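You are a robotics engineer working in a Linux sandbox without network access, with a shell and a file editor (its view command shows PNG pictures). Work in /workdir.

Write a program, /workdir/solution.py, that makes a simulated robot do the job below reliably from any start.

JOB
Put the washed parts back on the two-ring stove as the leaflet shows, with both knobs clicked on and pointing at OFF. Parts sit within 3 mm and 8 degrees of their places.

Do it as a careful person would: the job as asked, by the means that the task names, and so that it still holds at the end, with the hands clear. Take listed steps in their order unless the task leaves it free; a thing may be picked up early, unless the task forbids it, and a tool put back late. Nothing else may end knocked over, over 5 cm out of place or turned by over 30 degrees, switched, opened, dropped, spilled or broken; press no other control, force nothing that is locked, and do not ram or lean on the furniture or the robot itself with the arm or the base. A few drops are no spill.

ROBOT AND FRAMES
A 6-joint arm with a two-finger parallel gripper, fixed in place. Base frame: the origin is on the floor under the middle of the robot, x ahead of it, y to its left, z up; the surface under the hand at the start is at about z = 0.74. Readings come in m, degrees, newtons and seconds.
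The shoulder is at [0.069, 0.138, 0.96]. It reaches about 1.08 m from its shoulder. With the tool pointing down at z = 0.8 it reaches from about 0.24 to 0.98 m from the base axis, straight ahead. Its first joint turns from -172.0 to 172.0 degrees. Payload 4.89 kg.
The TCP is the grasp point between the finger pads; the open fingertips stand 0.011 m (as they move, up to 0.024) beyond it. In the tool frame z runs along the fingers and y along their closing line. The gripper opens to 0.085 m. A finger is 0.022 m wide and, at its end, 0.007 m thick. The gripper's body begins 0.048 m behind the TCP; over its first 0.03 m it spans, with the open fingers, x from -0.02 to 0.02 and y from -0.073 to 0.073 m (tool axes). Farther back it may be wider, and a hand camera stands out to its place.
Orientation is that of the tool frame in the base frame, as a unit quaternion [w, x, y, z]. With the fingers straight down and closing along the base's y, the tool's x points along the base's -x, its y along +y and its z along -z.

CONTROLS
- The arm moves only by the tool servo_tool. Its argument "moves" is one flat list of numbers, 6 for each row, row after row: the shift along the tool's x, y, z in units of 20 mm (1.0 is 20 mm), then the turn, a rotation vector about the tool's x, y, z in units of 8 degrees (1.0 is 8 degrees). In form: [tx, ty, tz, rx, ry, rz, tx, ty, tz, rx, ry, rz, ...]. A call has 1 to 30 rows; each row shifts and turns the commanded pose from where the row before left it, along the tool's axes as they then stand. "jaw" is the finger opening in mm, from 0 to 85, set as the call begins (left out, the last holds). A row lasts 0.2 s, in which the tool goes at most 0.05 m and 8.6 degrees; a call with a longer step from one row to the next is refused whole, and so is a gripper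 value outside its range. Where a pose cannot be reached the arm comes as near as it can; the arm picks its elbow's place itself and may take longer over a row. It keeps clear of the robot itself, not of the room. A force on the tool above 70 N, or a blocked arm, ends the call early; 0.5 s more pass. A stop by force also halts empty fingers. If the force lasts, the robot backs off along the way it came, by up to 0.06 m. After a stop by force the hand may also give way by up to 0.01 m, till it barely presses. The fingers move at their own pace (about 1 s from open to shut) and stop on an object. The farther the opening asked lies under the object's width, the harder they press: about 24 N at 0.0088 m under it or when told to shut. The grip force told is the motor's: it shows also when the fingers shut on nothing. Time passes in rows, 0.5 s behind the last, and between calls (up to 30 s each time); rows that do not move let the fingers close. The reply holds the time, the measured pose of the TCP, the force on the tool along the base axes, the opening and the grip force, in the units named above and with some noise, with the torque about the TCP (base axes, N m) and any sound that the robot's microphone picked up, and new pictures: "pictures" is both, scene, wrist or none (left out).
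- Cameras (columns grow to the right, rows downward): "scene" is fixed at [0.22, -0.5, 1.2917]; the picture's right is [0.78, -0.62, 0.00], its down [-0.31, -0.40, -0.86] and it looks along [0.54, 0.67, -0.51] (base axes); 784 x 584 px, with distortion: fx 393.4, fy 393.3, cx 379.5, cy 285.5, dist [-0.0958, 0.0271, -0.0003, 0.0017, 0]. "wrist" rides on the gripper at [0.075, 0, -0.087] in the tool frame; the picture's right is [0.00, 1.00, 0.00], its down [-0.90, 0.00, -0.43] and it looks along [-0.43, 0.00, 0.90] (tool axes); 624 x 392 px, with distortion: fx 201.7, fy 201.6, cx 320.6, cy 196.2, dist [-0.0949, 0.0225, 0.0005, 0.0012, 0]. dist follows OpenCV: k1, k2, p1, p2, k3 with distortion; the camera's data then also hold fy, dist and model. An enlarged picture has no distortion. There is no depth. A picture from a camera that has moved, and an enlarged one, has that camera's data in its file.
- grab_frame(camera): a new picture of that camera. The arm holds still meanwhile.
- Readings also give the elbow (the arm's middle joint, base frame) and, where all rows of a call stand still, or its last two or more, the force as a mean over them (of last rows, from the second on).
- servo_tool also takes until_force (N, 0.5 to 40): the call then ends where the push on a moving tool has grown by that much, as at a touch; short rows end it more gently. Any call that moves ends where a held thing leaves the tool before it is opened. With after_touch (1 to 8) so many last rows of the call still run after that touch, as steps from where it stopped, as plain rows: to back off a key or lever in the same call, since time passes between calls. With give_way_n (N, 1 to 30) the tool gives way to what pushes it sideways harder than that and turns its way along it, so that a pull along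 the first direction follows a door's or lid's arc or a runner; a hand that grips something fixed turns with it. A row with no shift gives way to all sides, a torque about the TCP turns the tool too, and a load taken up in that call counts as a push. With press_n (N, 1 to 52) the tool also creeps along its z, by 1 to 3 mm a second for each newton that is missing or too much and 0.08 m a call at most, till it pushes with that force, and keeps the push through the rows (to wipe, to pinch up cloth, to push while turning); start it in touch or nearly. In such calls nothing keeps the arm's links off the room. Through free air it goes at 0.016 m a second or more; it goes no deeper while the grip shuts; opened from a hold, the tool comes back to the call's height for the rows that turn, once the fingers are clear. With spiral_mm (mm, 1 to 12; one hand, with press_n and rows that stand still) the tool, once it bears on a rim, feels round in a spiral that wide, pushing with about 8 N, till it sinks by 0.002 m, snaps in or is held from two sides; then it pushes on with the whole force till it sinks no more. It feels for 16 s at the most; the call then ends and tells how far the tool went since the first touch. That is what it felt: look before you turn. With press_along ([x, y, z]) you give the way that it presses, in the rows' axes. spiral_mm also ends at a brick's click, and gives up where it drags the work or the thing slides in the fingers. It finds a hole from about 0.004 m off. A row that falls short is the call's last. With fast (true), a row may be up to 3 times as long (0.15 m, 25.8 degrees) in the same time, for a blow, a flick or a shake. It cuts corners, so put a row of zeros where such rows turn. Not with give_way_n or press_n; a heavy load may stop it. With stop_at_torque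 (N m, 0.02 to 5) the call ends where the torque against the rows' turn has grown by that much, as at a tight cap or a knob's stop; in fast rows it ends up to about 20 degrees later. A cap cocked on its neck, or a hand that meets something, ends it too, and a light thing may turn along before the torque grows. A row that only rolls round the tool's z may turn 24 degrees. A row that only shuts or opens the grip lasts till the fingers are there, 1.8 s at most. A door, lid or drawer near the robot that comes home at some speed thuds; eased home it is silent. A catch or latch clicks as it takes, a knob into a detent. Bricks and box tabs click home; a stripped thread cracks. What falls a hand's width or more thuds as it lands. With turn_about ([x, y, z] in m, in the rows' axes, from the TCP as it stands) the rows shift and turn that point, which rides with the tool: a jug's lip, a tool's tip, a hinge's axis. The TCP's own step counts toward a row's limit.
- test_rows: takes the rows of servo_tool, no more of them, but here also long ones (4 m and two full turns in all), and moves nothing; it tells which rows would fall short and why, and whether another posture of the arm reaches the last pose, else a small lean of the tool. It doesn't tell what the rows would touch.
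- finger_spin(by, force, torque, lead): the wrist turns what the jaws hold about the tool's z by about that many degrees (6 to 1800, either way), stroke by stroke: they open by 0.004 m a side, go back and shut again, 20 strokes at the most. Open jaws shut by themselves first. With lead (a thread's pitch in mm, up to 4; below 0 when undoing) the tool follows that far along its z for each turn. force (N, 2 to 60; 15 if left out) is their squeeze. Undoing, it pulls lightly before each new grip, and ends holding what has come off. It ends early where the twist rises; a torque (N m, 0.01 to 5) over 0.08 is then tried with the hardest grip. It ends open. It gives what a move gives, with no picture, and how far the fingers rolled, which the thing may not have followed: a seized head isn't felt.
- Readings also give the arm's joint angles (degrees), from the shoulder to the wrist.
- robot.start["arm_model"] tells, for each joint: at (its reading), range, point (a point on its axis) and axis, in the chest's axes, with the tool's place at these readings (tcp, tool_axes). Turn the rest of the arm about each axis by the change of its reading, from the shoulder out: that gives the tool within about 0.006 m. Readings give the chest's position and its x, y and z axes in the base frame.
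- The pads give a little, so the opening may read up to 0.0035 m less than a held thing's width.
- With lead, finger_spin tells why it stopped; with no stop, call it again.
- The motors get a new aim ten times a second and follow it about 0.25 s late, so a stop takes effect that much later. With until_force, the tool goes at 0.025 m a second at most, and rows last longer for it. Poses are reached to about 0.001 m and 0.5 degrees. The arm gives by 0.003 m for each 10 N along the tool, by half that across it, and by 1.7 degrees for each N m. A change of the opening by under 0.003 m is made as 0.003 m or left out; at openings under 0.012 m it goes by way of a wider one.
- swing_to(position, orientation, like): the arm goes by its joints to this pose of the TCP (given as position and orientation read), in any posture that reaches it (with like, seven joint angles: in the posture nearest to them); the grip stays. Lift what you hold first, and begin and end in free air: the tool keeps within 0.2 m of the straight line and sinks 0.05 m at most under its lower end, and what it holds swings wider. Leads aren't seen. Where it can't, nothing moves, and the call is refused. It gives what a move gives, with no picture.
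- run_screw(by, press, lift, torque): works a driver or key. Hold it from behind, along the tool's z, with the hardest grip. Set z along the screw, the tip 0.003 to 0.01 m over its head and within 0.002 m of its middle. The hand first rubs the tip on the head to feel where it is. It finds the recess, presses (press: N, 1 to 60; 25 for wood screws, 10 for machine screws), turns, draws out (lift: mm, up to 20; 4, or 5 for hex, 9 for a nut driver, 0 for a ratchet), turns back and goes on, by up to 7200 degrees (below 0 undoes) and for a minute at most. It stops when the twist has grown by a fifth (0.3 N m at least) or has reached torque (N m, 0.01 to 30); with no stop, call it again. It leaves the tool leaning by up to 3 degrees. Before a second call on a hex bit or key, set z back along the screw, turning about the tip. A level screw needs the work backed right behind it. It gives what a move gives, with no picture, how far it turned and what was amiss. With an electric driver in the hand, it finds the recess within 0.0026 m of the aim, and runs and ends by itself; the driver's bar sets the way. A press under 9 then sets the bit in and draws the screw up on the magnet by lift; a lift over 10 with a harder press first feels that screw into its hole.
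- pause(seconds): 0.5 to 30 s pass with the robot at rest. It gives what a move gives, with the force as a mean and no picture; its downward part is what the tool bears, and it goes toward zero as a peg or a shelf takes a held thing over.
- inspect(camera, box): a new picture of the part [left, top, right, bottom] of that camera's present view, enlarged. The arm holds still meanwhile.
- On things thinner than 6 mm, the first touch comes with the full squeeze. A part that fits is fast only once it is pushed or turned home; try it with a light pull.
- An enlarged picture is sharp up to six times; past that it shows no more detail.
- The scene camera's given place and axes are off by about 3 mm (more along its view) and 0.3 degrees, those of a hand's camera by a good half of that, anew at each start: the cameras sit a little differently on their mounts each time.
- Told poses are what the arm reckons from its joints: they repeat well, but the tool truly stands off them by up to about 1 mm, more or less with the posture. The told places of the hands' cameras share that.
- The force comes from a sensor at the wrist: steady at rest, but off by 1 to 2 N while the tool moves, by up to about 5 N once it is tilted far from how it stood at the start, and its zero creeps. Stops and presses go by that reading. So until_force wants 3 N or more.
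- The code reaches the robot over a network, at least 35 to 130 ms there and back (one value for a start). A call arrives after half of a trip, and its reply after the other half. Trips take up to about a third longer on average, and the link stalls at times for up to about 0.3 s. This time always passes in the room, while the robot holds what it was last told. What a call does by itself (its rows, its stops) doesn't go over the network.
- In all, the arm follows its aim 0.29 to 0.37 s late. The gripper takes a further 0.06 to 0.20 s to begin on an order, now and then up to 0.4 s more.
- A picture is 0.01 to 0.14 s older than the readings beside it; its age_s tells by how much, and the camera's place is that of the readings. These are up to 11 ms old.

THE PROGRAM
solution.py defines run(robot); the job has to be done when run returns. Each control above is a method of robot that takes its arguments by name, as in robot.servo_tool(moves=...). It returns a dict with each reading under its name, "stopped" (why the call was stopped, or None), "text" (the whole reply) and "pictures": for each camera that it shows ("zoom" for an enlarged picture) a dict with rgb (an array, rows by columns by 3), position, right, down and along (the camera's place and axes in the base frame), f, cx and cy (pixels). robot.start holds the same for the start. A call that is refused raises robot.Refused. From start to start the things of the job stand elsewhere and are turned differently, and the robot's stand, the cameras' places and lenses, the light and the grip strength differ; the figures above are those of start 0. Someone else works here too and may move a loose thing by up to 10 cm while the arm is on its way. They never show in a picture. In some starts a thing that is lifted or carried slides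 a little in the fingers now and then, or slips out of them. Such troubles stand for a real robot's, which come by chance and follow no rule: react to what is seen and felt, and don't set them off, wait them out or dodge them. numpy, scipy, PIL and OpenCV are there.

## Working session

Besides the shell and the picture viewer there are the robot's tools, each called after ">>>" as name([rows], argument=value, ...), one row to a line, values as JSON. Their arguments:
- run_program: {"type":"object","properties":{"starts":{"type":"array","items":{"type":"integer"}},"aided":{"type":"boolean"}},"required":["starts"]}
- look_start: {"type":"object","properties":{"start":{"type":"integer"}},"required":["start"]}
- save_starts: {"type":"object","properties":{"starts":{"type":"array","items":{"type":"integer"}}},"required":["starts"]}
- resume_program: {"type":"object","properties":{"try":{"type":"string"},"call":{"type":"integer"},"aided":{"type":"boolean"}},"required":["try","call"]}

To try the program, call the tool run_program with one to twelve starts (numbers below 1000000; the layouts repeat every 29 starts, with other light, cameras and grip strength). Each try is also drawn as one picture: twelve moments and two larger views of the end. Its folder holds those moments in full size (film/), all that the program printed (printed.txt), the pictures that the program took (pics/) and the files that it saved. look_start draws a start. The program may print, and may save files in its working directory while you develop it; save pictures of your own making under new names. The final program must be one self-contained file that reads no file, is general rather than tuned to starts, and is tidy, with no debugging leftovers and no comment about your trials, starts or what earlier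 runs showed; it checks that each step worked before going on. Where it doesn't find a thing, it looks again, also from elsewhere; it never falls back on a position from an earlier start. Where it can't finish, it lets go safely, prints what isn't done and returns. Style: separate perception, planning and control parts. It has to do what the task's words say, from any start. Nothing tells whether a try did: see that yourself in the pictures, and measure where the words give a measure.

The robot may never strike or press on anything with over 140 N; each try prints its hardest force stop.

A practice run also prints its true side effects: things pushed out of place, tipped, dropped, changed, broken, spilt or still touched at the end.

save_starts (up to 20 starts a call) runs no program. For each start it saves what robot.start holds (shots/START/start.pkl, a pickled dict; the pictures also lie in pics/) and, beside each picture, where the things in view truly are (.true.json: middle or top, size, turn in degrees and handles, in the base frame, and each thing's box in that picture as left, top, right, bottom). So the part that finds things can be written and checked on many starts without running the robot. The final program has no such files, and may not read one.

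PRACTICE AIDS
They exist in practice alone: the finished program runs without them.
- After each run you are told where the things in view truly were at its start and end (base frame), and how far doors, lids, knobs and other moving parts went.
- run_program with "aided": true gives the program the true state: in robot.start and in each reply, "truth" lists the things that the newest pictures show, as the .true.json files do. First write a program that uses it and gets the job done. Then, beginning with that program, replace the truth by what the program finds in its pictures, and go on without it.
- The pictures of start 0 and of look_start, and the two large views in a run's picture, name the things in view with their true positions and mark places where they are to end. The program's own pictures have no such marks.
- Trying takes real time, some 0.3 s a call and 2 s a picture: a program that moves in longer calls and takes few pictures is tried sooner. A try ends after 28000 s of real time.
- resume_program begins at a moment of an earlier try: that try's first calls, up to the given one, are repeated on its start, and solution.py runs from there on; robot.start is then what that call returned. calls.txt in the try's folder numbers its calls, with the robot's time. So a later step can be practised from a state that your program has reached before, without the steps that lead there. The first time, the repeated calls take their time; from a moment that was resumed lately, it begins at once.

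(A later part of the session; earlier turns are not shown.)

>>> run_program(starts=[400,401,402,403,404,405,406,407,408,409,417,423])

```text
start 400: the program ran to its end; ended at 563 s after 346 calls; force stops 0; side effects: none; picture: runs/024_start400/film.png
truly, at the start (base frame, m): two-ring stove middle [0.824, 0.185, 0.786], turned -90.0 degrees; drip pan middle [0.677, 0.464, 0.758], turned -90.0 degrees; large burner middle [0.743, 0.643, 0.756], turned 83.0 degrees; large flame ring middle [0.622, 0.588, 0.758], turned 26.0 degrees; large burner cover middle [0.653, 0.349, 0.758], turned -90.0 degrees; pan support middle [0.852, 0.48, 0.781], turned -101.0 degrees; drip pan middle [0.674, -0.116, 0.758], turned 9.0 degrees; small burner middle [0.753, -0.279, 0.758], turned 174.0 degrees; small flame ring middle [0.663, -0.237, 0.758], turned 150.0 degrees; small burner cover middle [0.664, -0.003, 0.758], turned -2.0 degrees; pan support middle [0.926, -0.158, 0.781], turned 173.0 degrees; coffee pot trivet middle [0.654, 0.184, 0.759], turned -90.0 degrees; gas knob middle [0.659, 0.286, 0.763], turned -166.0 degrees; gas knob middle [0.629, 0.074, 0.763], turned -43.0 degrees
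truly, at the end (base frame, m): two-ring stove middle [0.824, 0.185, 0.786], turned -90.0 degrees; drip pan middle [0.852, 0.274, 0.813], turned -104.0 degrees; large burner middle [0.851, 0.273, 0.824], turned 52.0 degrees; large flame ring middle [0.851, 0.273, 0.84], turned -4.0 degrees; large burner cover middle [0.851, 0.273, 0.847], turned -104.0 degrees; pan support middle [0.851, 0.274, 0.836], turned -89.0 degrees; drip pan middle [0.853, 0.097, 0.813], turned 24.0 degrees; small burner middle [0.852, 0.097, 0.824], turned -155.0 degrees; small flame ring middle [0.853, 0.097, 0.84], turned -180.0 degrees; small burner cover middle [0.853, 0.097, 0.847], turned 14.0 degrees; pan support middle [0.852, 0.098, 0.836], turned -179.0 degrees; coffee pot trivet middle [0.852, 0.098, 0.867], turned -104.0 degrees; gas knob middle [0.743, 0.273, 0.821], turned -90.0 degrees; gas knob middle [0.744, 0.097, 0.821], turned -90.0 degrees
truly, parts that move: churn crank turns from 0 (shut) to 360 (open) degrees: 0 at the start, 0 to 0 on the way, 0 at the end
left knob: seated
right knob: seated
left drip pan: seated
right drip pan: seated
left large burner: seated
right small burner: the hand had no way to the part
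right small burner: seated
left large flame ring: seated
right small flame ring: seated
left large cover: seated
right small cover: seated
left pan support: seated
right pan support: seated
right trivet: seated
All parts are back on the stove.

start 401: the program ran to its end; ended at 532 s after 362 calls; force stops 0; side effects: none; picture: runs/024_start401/film.png
truly, at the start (base frame, m): two-ring stove middle [0.779, 0.213, 0.786], turned -90.0 degrees; drip pan middle [0.634, 0.493, 0.758], turned -90.0 degrees; large burner middle [0.705, 0.613, 0.768], turned -90.0 degrees; large flame ring middle [0.568, 0.598, 0.758], turned -3.0 degrees; large burner cover middle [0.609, 0.378, 0.758], turned -90.0 degrees; pan support middle [0.838, 0.616, 0.781], turned 164.0 degrees; drip pan middle [0.633, -0.067, 0.758], turned -90.0 degrees; small burner middle [0.72, -0.249, 0.756], turned -39.0 degrees; small flame ring middle [0.6, -0.213, 0.758], turned -116.0 degrees; small burner cover middle [0.585, 0.057, 0.758], turned 65.0 degrees; pan support middle [0.878, -0.121, 0.781], turned 165.0 degrees; coffee pot trivet middle [0.609, 0.213, 0.759], turned -90.0 degrees; gas knob middle [0.609, 0.298, 0.763], turned -115.0 degrees; gas knob middle [0.608, 0.128, 0.763], turned -65.0 degrees
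truly, at the end (base frame, m): two-ring stove middle [0.779, 0.213, 0.786], turned -90.0 degrees; drip pan middle [0.808, 0.301, 0.813], turned -112.0 degrees; large burner middle [0.807, 0.3, 0.824], turned -106.0 degrees; large flame ring middle [0.808, 0.3, 0.84], turned -22.0 degrees; large burner cover middle [0.807, 0.3, 0.847], turned -105.0 degrees; pan support middle [0.808, 0.301, 0.836], turned -180.0 degrees; drip pan middle [0.807, 0.125, 0.813], turned -76.0 degrees; small burner middle [0.807, 0.125, 0.824], turned -9.0 degrees; small flame ring middle [0.806, 0.125, 0.84], turned -83.0 degrees; small burner cover middle [0.806, 0.125, 0.847], turned 79.0 degrees; pan support middle [0.807, 0.125, 0.836], turned 180.0 degrees; coffee pot trivet middle [0.806, 0.124, 0.867], turned -105.0 degrees; gas knob middle [0.699, 0.301, 0.821], turned -90.0 degrees; gas knob middle [0.698, 0.125, 0.821], turned -90.0 degrees
truly, parts that move: churn crank turns from 0 (shut) to 360 (open) degrees: 0 at the start, 0 to 0 on the way, 0 at the end; churn paddle turns from 0 (shut) to 360 (open) degrees: 0 at the start, 0 to 0 on the way, 0 at the end
left knob: seated
right knob: seated
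left drip pan: a move was stopped (stopped in row 6: the held thing left the tool; the commanded pose is now the measured one)
left drip pan: seated
right drip pan: seated
left large burner: seated
right small burner: seated
left large flame ring: seated
right small flame ring: a move was stopped (stopped in row 5: the held thing left the tool; the commanded pose is now the measured one)
right small flame ring: seated
left large cover: seated
right small cover: seated
left pan support: seated
right pan support: seated
right trivet: seated
All parts are back on the stove.

start 402: the program ran to its end; ended at 517 s after 341 calls; force stops 0; side effects: none; picture: runs/024_start402/film.png
truly, at the start (base frame, m): two-ring stove middle [0.825, 0.08, 0.786], turned -90.0 degrees; drip pan middle [0.68, 0.36, 0.758], turned -90.0 degrees; large burner middle [0.748, 0.543, 0.759], turned -107.0 degrees; large flame ring middle [0.628, 0.491, 0.758], turned 170.0 degrees; large burner cover middle [0.655, 0.245, 0.758], turned -90.0 degrees; pan support middle [0.855, 0.375, 0.781], turned -101.0 degrees; drip pan middle [0.705, -0.194, 0.758], turned 179.0 degrees; small burner middle [0.712, -0.393, 0.756], turned 118.0 degrees; small flame ring middle [0.651, -0.303, 0.758], turned 104.0 degrees; small burner cover middle [0.655, -0.085, 0.758], turned -90.0 degrees; pan support middle [0.9, -0.306, 0.781], turned -122.0 degrees; coffee pot trivet middle [0.655, 0.08, 0.759], turned -90.0 degrees; gas knob middle [0.635, 0.179, 0.763], turned -79.0 degrees; gas knob middle [0.617, 0.01, 0.763], turned 12.0 degrees
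truly, at the end (base frame, m): two-ring stove middle [0.825, 0.08, 0.786], turned -90.0 degrees; drip pan middle [0.853, 0.167, 0.813], turned -106.0 degrees; large burner middle [0.853, 0.168, 0.824], turned -137.0 degrees; large flame ring middle [0.853, 0.168, 0.84], turned 140.0 degrees; large burner cover middle [0.853, 0.168, 0.847], turned -90.0 degrees; pan support middle [0.853, 0.168, 0.836], turned -90.0 degrees; drip pan middle [0.854, -0.009, 0.813], turned -165.0 degrees; small burner middle [0.853, -0.008, 0.824], turned 148.0 degrees; small flame ring middle [0.854, -0.008, 0.84], turned 134.0 degrees; small burner cover middle [0.853, -0.008, 0.847], turned -75.0 degrees; pan support middle [0.854, -0.008, 0.836], turned -90.0 degrees; coffee pot trivet middle [0.854, -0.008, 0.867], turned -105.0 degrees; gas knob middle [0.745, 0.168, 0.821], turned -90.0 degrees; gas knob middle [0.745, -0.008, 0.821], turned -90.0 degrees
truly, parts that move: churn crank turns from 0 (shut) to 360 (open) degrees: 0 at the start, 0 to 0 on the way, 0 at the end
left knob: seated
right knob: seated
left drip pan: seated
right drip pan: seated
left large burner: seated
right small burner: seated
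left large flame ring: seated
right small flame ring: seated
left large cover: seated
right small cover: seated
left pan support: seated
right pan support: a move was stopped (stopped in row 5: the held thing left the tool; the commanded pose is now the measured one)
right pan support: seated
right trivet: seated
All parts are back on the stove.

start 403: the program ran to its end; ended at 497 s after 329 calls; force stops 0; side effects: none; picture: runs/024_start403/film.png
truly, at the start (base frame, m): two-ring stove middle [0.825, 0.18, 0.786], turned -90.0 degrees; drip pan middle [0.693, 0.451, 0.758], turned 8.0 degrees; large burner middle [0.738, 0.639, 0.756], turned 100.0 degrees; large flame ring middle [0.655, 0.58, 0.758], turned -90.0 degrees; large burner cover middle [0.62, 0.335, 0.758], turned -22.0 degrees; pan support middle [0.888, 0.501, 0.781], turned -180.0 degrees; drip pan middle [0.721, -0.102, 0.758], turned -1.0 degrees; small burner middle [0.728, -0.276, 0.758], turned -116.0 degrees; small flame ring middle [0.652, -0.293, 0.746], turned -174.0 degrees; small burner cover middle [0.626, 0.013, 0.758], turned 112.0 degrees; pan support middle [0.908, -0.129, 0.781], turned -70.0 degrees; coffee pot trivet middle [0.615, 0.184, 0.759], turned 90.0 degrees; gas knob middle [0.656, 0.254, 0.763], turned -31.0 degrees; gas knob middle [0.618, 0.093, 0.763], turned -76.0 degrees; churn crank middle [0.53, 0.825, 1.026], turned to 0.0 degrees (shut 0.0, open 360.0)
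truly, at the end (base frame, m): two-ring stove middle [0.825, 0.18, 0.786], turned -90.0 degrees; drip pan middle [0.853, 0.269, 0.813], turned -7.0 degrees; large burner middle [0.852, 0.268, 0.824], turned 70.0 degrees; large flame ring middle [0.852, 0.268, 0.84], turned -120.0 degrees; large burner cover middle [0.852, 0.268, 0.847], turned -23.0 degrees; pan support middle [0.853, 0.268, 0.836], turned -180.0 degrees; drip pan middle [0.852, 0.092, 0.813], turned 13.0 degrees; small burner middle [0.852, 0.092, 0.824], turned -66.0 degrees; small flame ring middle [0.852, 0.092, 0.84], turned -129.0 degrees; small burner cover middle [0.853, 0.092, 0.847], turned 127.0 degrees; pan support middle [0.853, 0.092, 0.836], turned 0.0 degrees; coffee pot trivet middle [0.852, 0.092, 0.867], turned 106.0 degrees; gas knob middle [0.745, 0.268, 0.821], turned -91.0 degrees; gas knob middle [0.745, 0.092, 0.821], turned -90.0 degrees; churn crank middle [0.53, 0.825, 1.026], turned to 0.0 degrees (shut 0.0, open 360.0)
truly, parts that move: churn crank turns from 0 (shut) to 360 (open) degrees: 0 at the start, 0 to 0 on the way, 0 at the end; churn paddle turns from 0 (shut) to 360 (open) degrees: 0 at the start, 0 to 0 on the way, 0 at the end
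left knob: seated
right knob: seated
left drip pan: seated
right drip pan: seated
left large burner: seated
right small burner: seated
left large flame ring: seated
right small flame ring: seated
left large cover: seated
right small cover: seated
left pan support: seated
right pan support: seated
right trivet: seated
All parts are back on the stove.

start 404: the program ran to its end; ended at 497 s after 332 calls; force stops 0; side effects: none; picture: runs/024_start404/film.png
truly, at the start (base frame, m): two-ring stove middle [0.825, 0.28, 0.786], turned -90.0 degrees; drip pan middle [0.68, 0.56, 0.758], turned -90.0 degrees; large burner middle [0.792, 0.733, 0.756], turned 60.0 degrees; large flame ring middle [0.608, 0.705, 0.755], turned -10.0 degrees; large burner cover middle [0.655, 0.445, 0.758], turned -90.0 degrees; pan support middle [0.847, 0.583, 0.781], turned -111.0 degrees; drip pan middle [0.68, 0.0, 0.758], turned -90.0 degrees; small burner middle [0.674, -0.112, 0.768], turned 102.0 degrees; small flame ring middle [0.731, -0.188, 0.746], turned 20.0 degrees; small burner cover middle [0.627, 0.103, 0.758], turned -19.0 degrees; pan support middle [0.888, -0.09, 0.781], turned -78.0 degrees; coffee pot trivet middle [0.655, 0.28, 0.759], turned -90.0 degrees; gas knob middle [0.655, 0.365, 0.763], turned -115.0 degrees; gas knob middle [0.655, 0.195, 0.763], turned -65.0 degrees
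truly, at the end (base frame, m): two-ring stove middle [0.825, 0.28, 0.786], turned -90.0 degrees; drip pan middle [0.853, 0.368, 0.813], turned -105.0 degrees; large burner middle [0.853, 0.368, 0.824], turned 36.0 degrees; large flame ring middle [0.853, 0.368, 0.84], turned -37.0 degrees; large burner cover middle [0.853, 0.368, 0.847], turned -105.0 degrees; pan support middle [0.854, 0.369, 0.836], turned -90.0 degrees; drip pan middle [0.853, 0.192, 0.813], turned -75.0 degrees; small burner middle [0.853, 0.192, 0.824], turned 132.0 degrees; small flame ring middle [0.853, 0.192, 0.84], turned 50.0 degrees; small burner cover middle [0.853, 0.192, 0.847], turned -4.0 degrees; pan support middle [0.853, 0.193, 0.836], turned -90.0 degrees; coffee pot trivet middle [0.852, 0.193, 0.867], turned -76.0 degrees; gas knob middle [0.745, 0.368, 0.821], turned -90.0 degrees; gas knob middle [0.745, 0.192, 0.821], turned -90.0 degrees
truly, parts that move: churn crank turns from 0 (shut) to 360 (open) degrees: 0 at the start, 0 to 0 on the way, 0 at the end; churn paddle turns from 0 (shut) to 360 (open) degrees: 0 at the start, 0 to 0 on the way, 0 at the end
left knob: seated
right knob: the fingers met something on the way down
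right knob: seated
left drip pan: seated
right drip pan: seated
left large burner: seated
right small burner: seated
left large flame ring: seated
right small flame ring: seated
left large cover: seated
right small cover: seated
left pan support: seated
right pan support: seated
right trivet: seated
All parts are back on the stove.

start 405: the program ran to its end; ended at 560 s after 362 calls; force stops 0; side effects: none; picture: runs/024_start405/film.png
truly, at the start (base frame, m): two-ring stove middle [0.825, 0.28, 0.786], turned -90.0 degrees; drip pan middle [0.68, 0.56, 0.758], turned -90.0 degrees; large burner middle [0.826, 0.733, 0.756], turned -35.0 degrees; large flame ring middle [0.655, 0.68, 0.758], turned -90.0 degrees; large burner cover middle [0.626, 0.449, 0.758], turned 76.0 degrees; pan support middle [0.855, 0.575, 0.781], turned -101.0 degrees; drip pan middle [0.643, -0.055, 0.758], turned 109.0 degrees; small burner middle [0.802, -0.156, 0.768], turned -70.0 degrees; small flame ring middle [0.685, -0.202, 0.746], turned -123.0 degrees; small burner cover middle [0.664, 0.12, 0.758], turned 137.0 degrees; pan support middle [0.855, -0.015, 0.781], turned -79.0 degrees; coffee pot trivet middle [0.655, 0.28, 0.759], turned -90.0 degrees; gas knob middle [0.655, 0.365, 0.763], turned -115.0 degrees; gas knob middle [0.624, 0.197, 0.763], turned -65.0 degrees
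truly, at the end (base frame, m): two-ring stove middle [0.825, 0.28, 0.786], turned -90.0 degrees; drip pan middle [0.853, 0.368, 0.813], turned -105.0 degrees; large burner middle [0.853, 0.368, 0.824], turned -60.0 degrees; large flame ring middle [0.852, 0.368, 0.84], turned -109.0 degrees; large burner cover middle [0.852, 0.368, 0.847], turned 62.0 degrees; pan support middle [0.853, 0.368, 0.836], turned -90.0 degrees; drip pan middle [0.854, 0.192, 0.813], turned 140.0 degrees; small burner middle [0.853, 0.192, 0.824], turned -39.0 degrees; small flame ring middle [0.853, 0.192, 0.84], turned -89.0 degrees; small burner cover middle [0.853, 0.192, 0.847], turned 152.0 degrees; pan support middle [0.853, 0.192, 0.836], turned -90.0 degrees; coffee pot trivet middle [0.853, 0.192, 0.867], turned -101.0 degrees; gas knob middle [0.745, 0.368, 0.821], turned -90.0 degrees; gas knob middle [0.745, 0.192, 0.821], turned -90.0 degrees
truly, parts that move: churn crank turns from 0 (shut) to 360 (open) degrees: 0 at the start, 0 to 0 on the way, 0 at the end; churn paddle turns from 0 (shut) to 360 (open) degrees: 0 at the start, 0 to 0 on the way, 0 at the end
left knob: seated
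right knob: seated
left drip pan: seated
right drip pan: seated
left large burner: seated
right small burner: seated
left large flame ring: seated
right small flame ring: a move was stopped (stopped in row 5: the held thing left the tool; the commanded pose is now the measured one)
right small flame ring: seated
left large cover: seated
right small cover: seated
left pan support: seated
right pan support: seated
right trivet: a move was stopped (stopped in row 1: the held thing left the tool; the commanded pose is now the measured one)
right trivet: seated
All parts are back on the stove.

start 406: the program ran to its end; ended at 491 s after 324 calls; force stops 0; side effects: none; picture: runs/024_start406/film.png
truly, at the start (base frame, m): two-ring stove middle [0.828, 0.144, 0.786], turned -87.0 degrees; drip pan middle [0.668, 0.416, 0.758], turned -87.0 degrees; large burner middle [0.782, 0.596, 0.756], turned 10.0 degrees; large flame ring middle [0.636, 0.561, 0.758], turned -108.0 degrees; large burner cover middle [0.622, 0.296, 0.758], turned 112.0 degrees; pan support middle [0.841, 0.441, 0.781], turned -98.0 degrees; drip pan middle [0.699, -0.143, 0.758], turned -87.0 degrees; small burner middle [0.65, -0.341, 0.756], turned 76.0 degrees; small flame ring middle [0.77, -0.303, 0.757], turned -169.0 degrees; small burner cover middle [0.667, -0.03, 0.758], turned -87.0 degrees; pan support middle [0.921, -0.146, 0.781], turned 32.0 degrees; coffee pot trivet middle [0.665, 0.129, 0.759], turned 80.0 degrees; gas knob middle [0.653, 0.22, 0.763], turned -112.0 degrees; gas knob middle [0.663, 0.05, 0.763], turned -62.0 degrees; stove parts board middle [0.783, 0.142, 0.75], turned -87.0 degrees
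truly, at the end (base frame, m): two-ring stove middle [0.828, 0.144, 0.786], turned -87.0 degrees; drip pan middle [0.851, 0.233, 0.813], turned -99.0 degrees; large burner middle [0.851, 0.233, 0.824], turned -17.0 degrees; large flame ring middle [0.851, 0.234, 0.84], turned -135.0 degrees; large burner cover middle [0.85, 0.234, 0.847], turned 100.0 degrees; pan support middle [0.85, 0.233, 0.836], turned -87.0 degrees; drip pan middle [0.861, 0.058, 0.813], turned -69.0 degrees; small burner middle [0.86, 0.058, 0.824], turned 109.0 degrees; small flame ring middle [0.86, 0.058, 0.84], turned -128.0 degrees; small burner cover middle [0.86, 0.058, 0.847], turned -68.0 degrees; pan support middle [0.86, 0.058, 0.836], turned 3.0 degrees; coffee pot trivet middle [0.86, 0.058, 0.867], turned 98.0 degrees; gas knob middle [0.743, 0.228, 0.821], turned -87.0 degrees; gas knob middle [0.753, 0.052, 0.821], turned -87.0 degrees; stove parts board middle [0.783, 0.142, 0.75], turned -87.0 degrees
truly, parts that move: churn crank turns from 0 (shut) to 360 (open) degrees: 0 at the start, 0 to 0 on the way, 0 at the end; churn paddle turns from 0 (shut) to 360 (open) degrees: 0 at the start, 0 to 0 on the way, 0 at the end
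left knob: seated
right knob: seated
left drip pan: seated
right drip pan: seated
left large burner: seated
right small burner: seated
left large flame ring: seated
right small flame ring: seated
left large cover: seated
right small cover: seated
left pan support: seated
right pan support: seated
right trivet: seated
All parts are back on the stove.

start 407: the program ran to its end; ended at 542 s after 338 calls; force stops 0; side effects: none; picture: runs/024_start407/film.png
truly, at the start (base frame, m): two-ring stove middle [0.775, 0.08, 0.786], turned -90.0 degrees; drip pan middle [0.63, 0.36, 0.758], turned -90.0 degrees; large burner middle [0.751, 0.551, 0.756], turned -3.0 degrees; large flame ring middle [0.551, 0.525, 0.753], turned -32.0 degrees; large burner cover middle [0.605, 0.245, 0.758], turned -90.0 degrees; pan support middle [0.805, 0.375, 0.781], turned -101.0 degrees; drip pan middle [0.623, -0.255, 0.758], turned -31.0 degrees; small burner middle [0.746, -0.352, 0.768], turned -28.0 degrees; small flame ring middle [0.643, -0.394, 0.746], turned 10.0 degrees; small burner cover middle [0.605, -0.085, 0.758], turned -90.0 degrees; pan support middle [0.805, -0.215, 0.781], turned -79.0 degrees; coffee pot trivet middle [0.605, 0.08, 0.759], turned -90.0 degrees; gas knob middle [0.583, 0.17, 0.763], turned 12.0 degrees; gas knob middle [0.613, 0.007, 0.763], turned 112.0 degrees; stove parts board middle [0.73, 0.08, 0.75], turned -90.0 degrees
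truly, at the end (base frame, m): two-ring stove middle [0.775, 0.08, 0.786], turned -90.0 degrees; drip pan middle [0.803, 0.168, 0.813], turned -103.0 degrees; large burner middle [0.803, 0.167, 0.824], turned -34.0 degrees; large flame ring middle [0.803, 0.168, 0.84], turned -66.0 degrees; large burner cover middle [0.803, 0.168, 0.847], turned -113.0 degrees; pan support middle [0.803, 0.168, 0.836], turned -90.0 degrees; drip pan middle [0.803, -0.008, 0.813], turned -2.0 degrees; small burner middle [0.803, -0.009, 0.824], turned -1.0 degrees; small flame ring middle [0.803, -0.009, 0.84], turned 41.0 degrees; small burner cover middle [0.803, -0.009, 0.847], turned -80.0 degrees; pan support middle [0.803, -0.007, 0.836], turned -90.0 degrees; coffee pot trivet middle [0.803, -0.008, 0.867], turned -76.0 degrees; gas knob middle [0.695, 0.168, 0.821], turned -90.0 degrees; gas knob middle [0.695, -0.008, 0.821], turned -90.0 degrees; stove parts board middle [0.73, 0.08, 0.75], turned -90.0 degrees
truly, parts that move: churn crank turns from 0 (shut) to 360 (open) degrees: 0 at the start, 0 to 0 on the way, 0 at the end; churn paddle turns from 0 (shut) to 360 (open) degrees: 0 at the start, 0 to 0 on the way, 0 at the end
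left knob: seated
right knob: seated
left drip pan: the part didn't come up in the fingers
left drip pan: seated
right drip pan: seated
left large burner: seated
right small burner: seated
left large flame ring: seated
right small flame ring: seated
left large cover: seated
right small cover: seated
left pan support: seated
right pan support: seated
right trivet: seated
All parts are back on the stove.

start 408: the program ran to its end; ended at 545 s after 345 calls; force stops 0; side effects: none; picture: runs/024_start408/film.png
truly, at the start (base frame, m): two-ring stove middle [0.825, 0.18, 0.786], turned -90.0 degrees; drip pan middle [0.68, 0.46, 0.758], turned -90.0 degrees; large burner middle [0.75, 0.58, 0.768], turned -90.0 degrees; large flame ring middle [0.655, 0.58, 0.758], turned -90.0 degrees; large burner cover middle [0.655, 0.345, 0.758], turned -90.0 degrees; pan support middle [0.868, 0.532, 0.781], turned 1.0 degrees; drip pan middle [0.645, -0.094, 0.758], turned 5.0 degrees; small burner middle [0.75, -0.22, 0.768], turned -90.0 degrees; small flame ring middle [0.695, -0.301, 0.746], turned -139.0 degrees; small burner cover middle [0.655, 0.015, 0.758], turned -90.0 degrees; pan support middle [0.899, -0.16, 0.781], turned 137.0 degrees; coffee pot trivet middle [0.655, 0.18, 0.759], turned -90.0 degrees; gas knob middle [0.665, 0.274, 0.763], turned -27.0 degrees; gas knob middle [0.645, 0.105, 0.763], turned -109.0 degrees; churn crank middle [0.53, 0.825, 1.026], turned to 0.0 degrees (shut 0.0, open 360.0)
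truly, at the end (base frame, m): two-ring stove middle [0.825, 0.18, 0.786], turned -90.0 degrees; drip pan middle [0.853, 0.268, 0.813], turned -105.0 degrees; large burner middle [0.853, 0.267, 0.824], turned -119.0 degrees; large flame ring middle [0.854, 0.268, 0.84], turned -120.0 degrees; large burner cover middle [0.853, 0.268, 0.847], turned -90.0 degrees; pan support middle [0.854, 0.268, 0.836], turned 0.0 degrees; drip pan middle [0.853, 0.092, 0.813], turned 15.0 degrees; small burner middle [0.853, 0.092, 0.824], turned -60.0 degrees; small flame ring middle [0.853, 0.092, 0.84], turned -109.0 degrees; small burner cover middle [0.854, 0.092, 0.847], turned -75.0 degrees; pan support middle [0.853, 0.092, 0.836], turned 180.0 degrees; coffee pot trivet middle [0.853, 0.092, 0.867], turned -25.0 degrees; gas knob middle [0.745, 0.268, 0.821], turned -90.0 degrees; gas knob middle [0.745, 0.092, 0.821], turned -90.0 degrees; churn crank middle [0.53, 0.825, 1.026], turned to 0.0 degrees (shut 0.0, open 360.0)
truly, parts that move: churn crank turns from 0 (shut) to 360 (open) degrees: 0 at the start, 0 to 0 on the way, 0 at the end; churn paddle turns from 0 (shut) to 360 (open) degrees: 0 at the start, 0 to 0 on the way, 0 at the end
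left knob: seated
right knob: seated
left drip pan: seated
right drip pan: seated
left large burner: seated
right small burner: seated
left large flame ring: seated
right small flame ring: a move was stopped (stopped in row 5: the held thing left the tool; the commanded pose is now the measured one)
right small flame ring: seated
left large cover: seated
right small cover: seated
left pan support: seated
right pan support: seated
right trivet: seated
All parts are back on the stove.

start 409: the program ran to its end; ended at 505 s after 323 calls; force stops 0; side effects: none; picture: runs/024_start409/film.png
truly, at the start (base frame, m): two-ring stove middle [0.775, 0.13, 0.786], turned -90.0 degrees; drip pan middle [0.63, 0.41, 0.758], turned -90.0 degrees; large burner middle [0.7, 0.53, 0.768], turned -90.0 degrees; large flame ring middle [0.581, 0.538, 0.758], turned 100.0 degrees; large burner cover middle [0.605, 0.295, 0.758], turned -90.0 degrees; pan support middle [0.835, 0.458, 0.781], turned 7.0 degrees; drip pan middle [0.63, -0.15, 0.758], turned -90.0 degrees; small burner middle [0.601, -0.292, 0.768], turned -137.0 degrees; small flame ring middle [0.827, -0.349, 0.746], turned 70.0 degrees; small burner cover middle [0.574, -0.043, 0.758], turned -63.0 degrees; pan support middle [0.856, -0.194, 0.781], turned -103.0 degrees; coffee pot trivet middle [0.605, 0.13, 0.759], turned -90.0 degrees; gas knob middle [0.574, 0.209, 0.763], turned -67.0 degrees; gas knob middle [0.572, 0.056, 0.763], turned 172.0 degrees; stove parts board middle [0.73, 0.13, 0.75], turned -90.0 degrees
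truly, at the end (base frame, m): two-ring stove middle [0.775, 0.13, 0.786], turned -90.0 degrees; drip pan middle [0.804, 0.218, 0.813], turned -105.0 degrees; large burner middle [0.803, 0.218, 0.824], turned -120.0 degrees; large flame ring middle [0.803, 0.218, 0.84], turned 70.0 degrees; large burner cover middle [0.803, 0.218, 0.847], turned -92.0 degrees; pan support middle [0.804, 0.217, 0.836], turned 0.0 degrees; drip pan middle [0.803, 0.042, 0.813], turned -75.0 degrees; small burner middle [0.804, 0.042, 0.824], turned -107.0 degrees; small flame ring middle [0.804, 0.043, 0.84], turned 100.0 degrees; small burner cover middle [0.804, 0.043, 0.847], turned -49.0 degrees; pan support middle [0.804, 0.042, 0.836], turned -90.0 degrees; coffee pot trivet middle [0.804, 0.042, 0.867], turned -76.0 degrees; gas knob middle [0.695, 0.218, 0.821], turned -90.0 degrees; gas knob middle [0.695, 0.042, 0.821], turned -90.0 degrees; stove parts board middle [0.73, 0.13, 0.75], turned -90.0 degrees
truly, parts that move: churn crank turns from 0 (shut) to 360 (open) degrees: 0 at the start, 0 to 0 on the way, 0 at the end; churn paddle turns from 0 (shut) to 360 (open) degrees: 0 at the start, 0 to 0 on the way, 0 at the end
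left knob: seated
right knob: seated
left drip pan: seated
right drip pan: seated
left large burner: seated
right small burner: seated
left large flame ring: seated
right small flame ring: seated
left large cover: seated
right small cover: seated
left pan support: seated
right pan support: seated
right trivet: seated
All parts are back on the stove.

start 417: the program ran to its end; ended at 541 s after 329 calls; force stops 0; side effects: none; picture: runs/024_start417/film.png
truly, at the start (base frame, m): two-ring stove middle [0.775, 0.28, 0.786], turned -90.0 degrees; drip pan middle [0.63, 0.56, 0.758], turned -90.0 degrees; large burner middle [0.792, 0.746, 0.759], turned 158.0 degrees; large flame ring middle [0.608, 0.723, 0.758], turned 78.0 degrees; large burner cover middle [0.605, 0.445, 0.758], turned -90.0 degrees; pan support middle [0.805, 0.575, 0.781], turned -101.0 degrees; drip pan middle [0.612, -0.006, 0.758], turned -15.0 degrees; small burner middle [0.7, -0.155, 0.768], turned 6.0 degrees; small flame ring middle [0.608, -0.17, 0.755], turned 159.0 degrees; small burner cover middle [0.605, 0.115, 0.758], turned -90.0 degrees; pan support middle [0.85, -0.039, 0.781], turned -16.0 degrees; coffee pot trivet middle [0.605, 0.28, 0.759], turned -90.0 degrees; gas knob middle [0.616, 0.365, 0.763], turned -175.0 degrees; gas knob middle [0.605, 0.195, 0.763], turned -65.0 degrees; stove parts board middle [0.73, 0.28, 0.75], turned -90.0 degrees
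truly, at the end (base frame, m): two-ring stove middle [0.775, 0.28, 0.786], turned -90.0 degrees; drip pan middle [0.803, 0.368, 0.813], turned -105.0 degrees; large burner middle [0.803, 0.368, 0.824], turned -147.0 degrees; large flame ring middle [0.803, 0.368, 0.84], turned 41.0 degrees; large burner cover middle [0.802, 0.368, 0.847], turned -106.0 degrees; pan support middle [0.803, 0.368, 0.836], turned -90.0 degrees; drip pan middle [0.803, 0.192, 0.813], turned 0.0 degrees; small burner middle [0.803, 0.193, 0.824], turned 36.0 degrees; small flame ring middle [0.803, 0.193, 0.84], turned -151.0 degrees; small burner cover middle [0.803, 0.193, 0.847], turned -75.0 degrees; pan support middle [0.803, 0.193, 0.836], turned 0.0 degrees; coffee pot trivet middle [0.803, 0.193, 0.867], turned -105.0 degrees; gas knob middle [0.695, 0.368, 0.821], turned -90.0 degrees; gas knob middle [0.695, 0.192, 0.821], turned -90.0 degrees; stove parts board middle [0.73, 0.28, 0.75], turned -90.0 degrees
truly, parts that move: churn crank turns from 0 (shut) to 360 (open) degrees: 0 at the start, 0 to 0 on the way, 0 at the end; churn paddle turns from 0 (shut) to 360 (open) degrees: 0 at the start, 0 to 0 on the way, 0 at the end
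left knob: seated
right knob: seated
left drip pan: seated
right drip pan: seated
left large burner: seated
right small burner: seated
left large flame ring: seated
right small flame ring: seated
left large cover: seated
right small cover: seated
left pan support: seated
right pan support: seated
right trivet: seated
All parts are back on the stove.

start 423: the program ran to its end; ended at 585 s after 357 calls; force stops 0; side effects: none; picture: runs/024_start423/film.png
truly, at the start (base frame, m): two-ring stove middle [0.775, 0.23, 0.786], turned -90.0 degrees; drip pan middle [0.63, 0.51, 0.758], turned -90.0 degrees; large burner middle [0.622, 0.703, 0.756], turned -92.0 degrees; large flame ring middle [0.605, 0.63, 0.758], turned -90.0 degrees; large burner cover middle [0.605, 0.395, 0.758], turned -90.0 degrees; pan support middle [0.805, 0.525, 0.781], turned -101.0 degrees; drip pan middle [0.614, -0.072, 0.758], turned 110.0 degrees; small burner middle [0.749, -0.272, 0.756], turned -21.0 degrees; small flame ring middle [0.642, -0.217, 0.756], turned 7.0 degrees; small burner cover middle [0.605, 0.065, 0.758], turned -90.0 degrees; pan support middle [0.881, -0.068, 0.781], turned 57.0 degrees; coffee pot trivet middle [0.568, 0.235, 0.759], turned -60.0 degrees; gas knob middle [0.605, 0.315, 0.763], turned -115.0 degrees; gas knob middle [0.618, 0.157, 0.763], turned 81.0 degrees; stove parts board middle [0.73, 0.23, 0.75], turned -90.0 degrees
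truly, at the end (base frame, m): two-ring stove middle [0.775, 0.23, 0.786], turned -90.0 degrees; drip pan middle [0.803, 0.318, 0.813], turned -105.0 degrees; large burner middle [0.803, 0.317, 0.824], turned -122.0 degrees; large flame ring middle [0.803, 0.317, 0.84], turned -120.0 degrees; large burner cover middle [0.803, 0.318, 0.847], turned -106.0 degrees; pan support middle [0.804, 0.318, 0.836], turned -90.0 degrees; drip pan middle [0.803, 0.142, 0.813], turned 140.0 degrees; small burner middle [0.803, 0.142, 0.824], turned 153.0 degrees; small flame ring middle [0.803, 0.142, 0.84], turned 55.0 degrees; small burner cover middle [0.803, 0.141, 0.847], turned -75.0 degrees; pan support middle [0.803, 0.141, 0.836], turned 90.0 degrees; coffee pot trivet middle [0.803, 0.142, 0.867], turned -105.0 degrees; gas knob middle [0.695, 0.318, 0.821], turned -90.0 degrees; gas knob middle [0.695, 0.142, 0.821], turned -90.0 degrees; stove parts board middle [0.73, 0.23, 0.75], turned -90.0 degrees
truly, parts that move: churn crank turns from 0 (shut) to 360 (open) degrees: 0 at the start, 0 to 0 on the way, 0 at the end; churn paddle turns from 0 (shut) to 360 (open) degrees: 0 at the start, 0 to 0 on the way, 0 at the end
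left knob: seated
right knob: seated
left drip pan: seated
right drip pan: seated
left large burner: seated
right small burner: seated
left large flame ring: seated
right small flame ring: seated
left large cover: seated
right small cover: seated
left pan support: seated
right pan support: seated
right trivet: seated
All parts are back on the stove.
```

```bash
cd /workdir && python3 - <<'E'
import glob,cv2,numpy as np
ims=[]
for s in (401,402,404,405,408,423):
    f=[f for f in sorted(glob.glob(f'runs/024_start{s}/pics/*.png')) if '/000_' not in f][-1]
    im=cv2.resize(cv2.imread(f),(560,352)); cv2.putText(im,str(s),(8,26),0,0.9,(0,0,255),2); ims.append(im)
cv2.imwrite('/tmp/ends.png',np.vstack([np.hstack(ims[i:i+2]) for i in (0,2,4)]))
E
md5sum solution.py runs/024_start400/solution.py; grep -c "left the tool" runs/024_start*/printed.txt
```

```text
4e2618df4e789242ad2643474f5343f7  solution.py
4e2618df4e789242ad2643474f5343f7  runs/024_start400/solution.py
runs/024_start400/printed.txt:0
runs/024_start401/printed.txt:2
runs/024_start402/printed.txt:1
runs/024_start403/printed.txt:0
runs/024_start404/printed.txt:0
runs/024_start405/printed.txt:2
runs/024_start406/printed.txt:0
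runs/024_start407/printed.txt:0
runs/024_start408/printed.txt:1
runs/024_start409/printed.txt:0
runs/024_start417/printed.txt:0
runs/024_start423/printed.txt:0
```

View /tmp/ends.png

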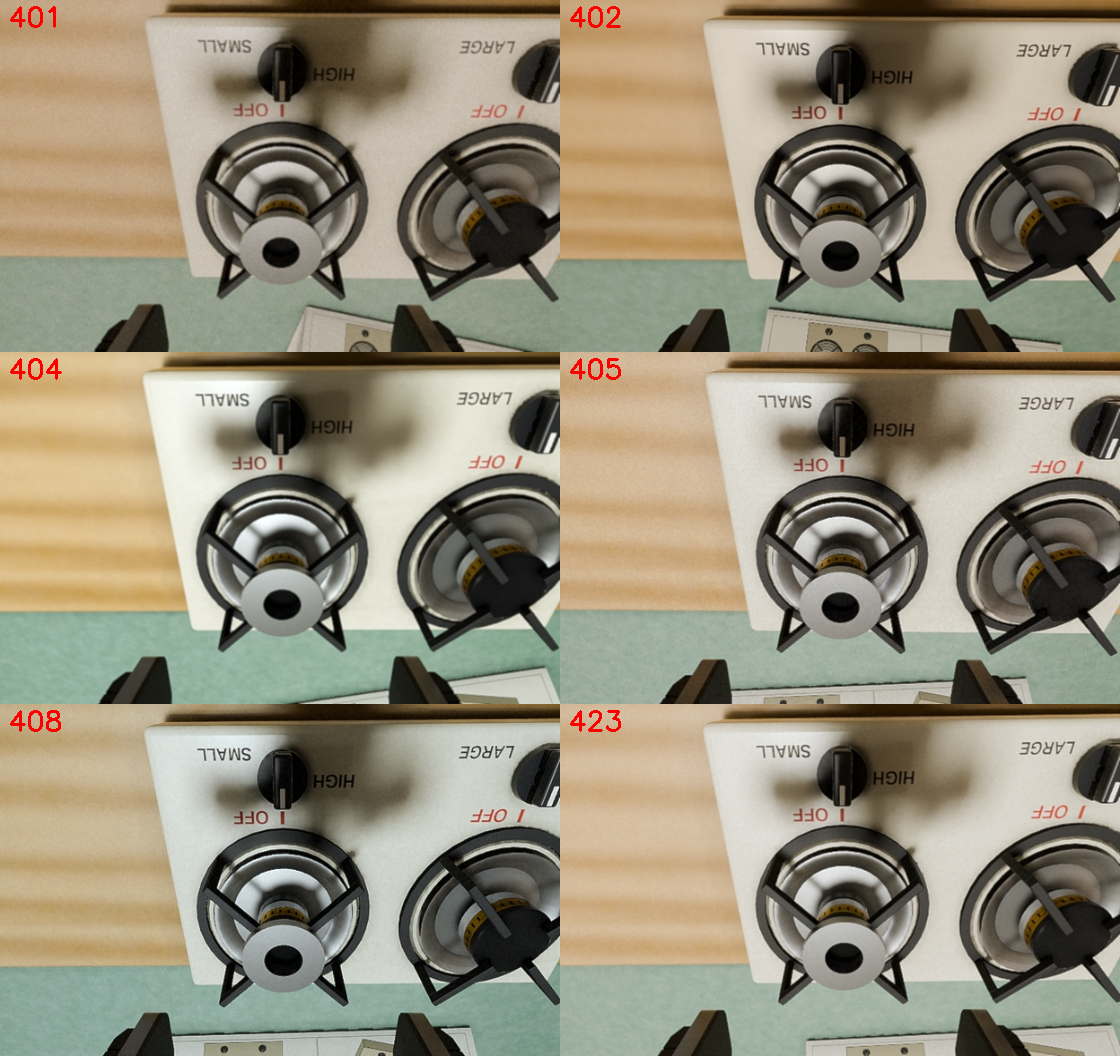

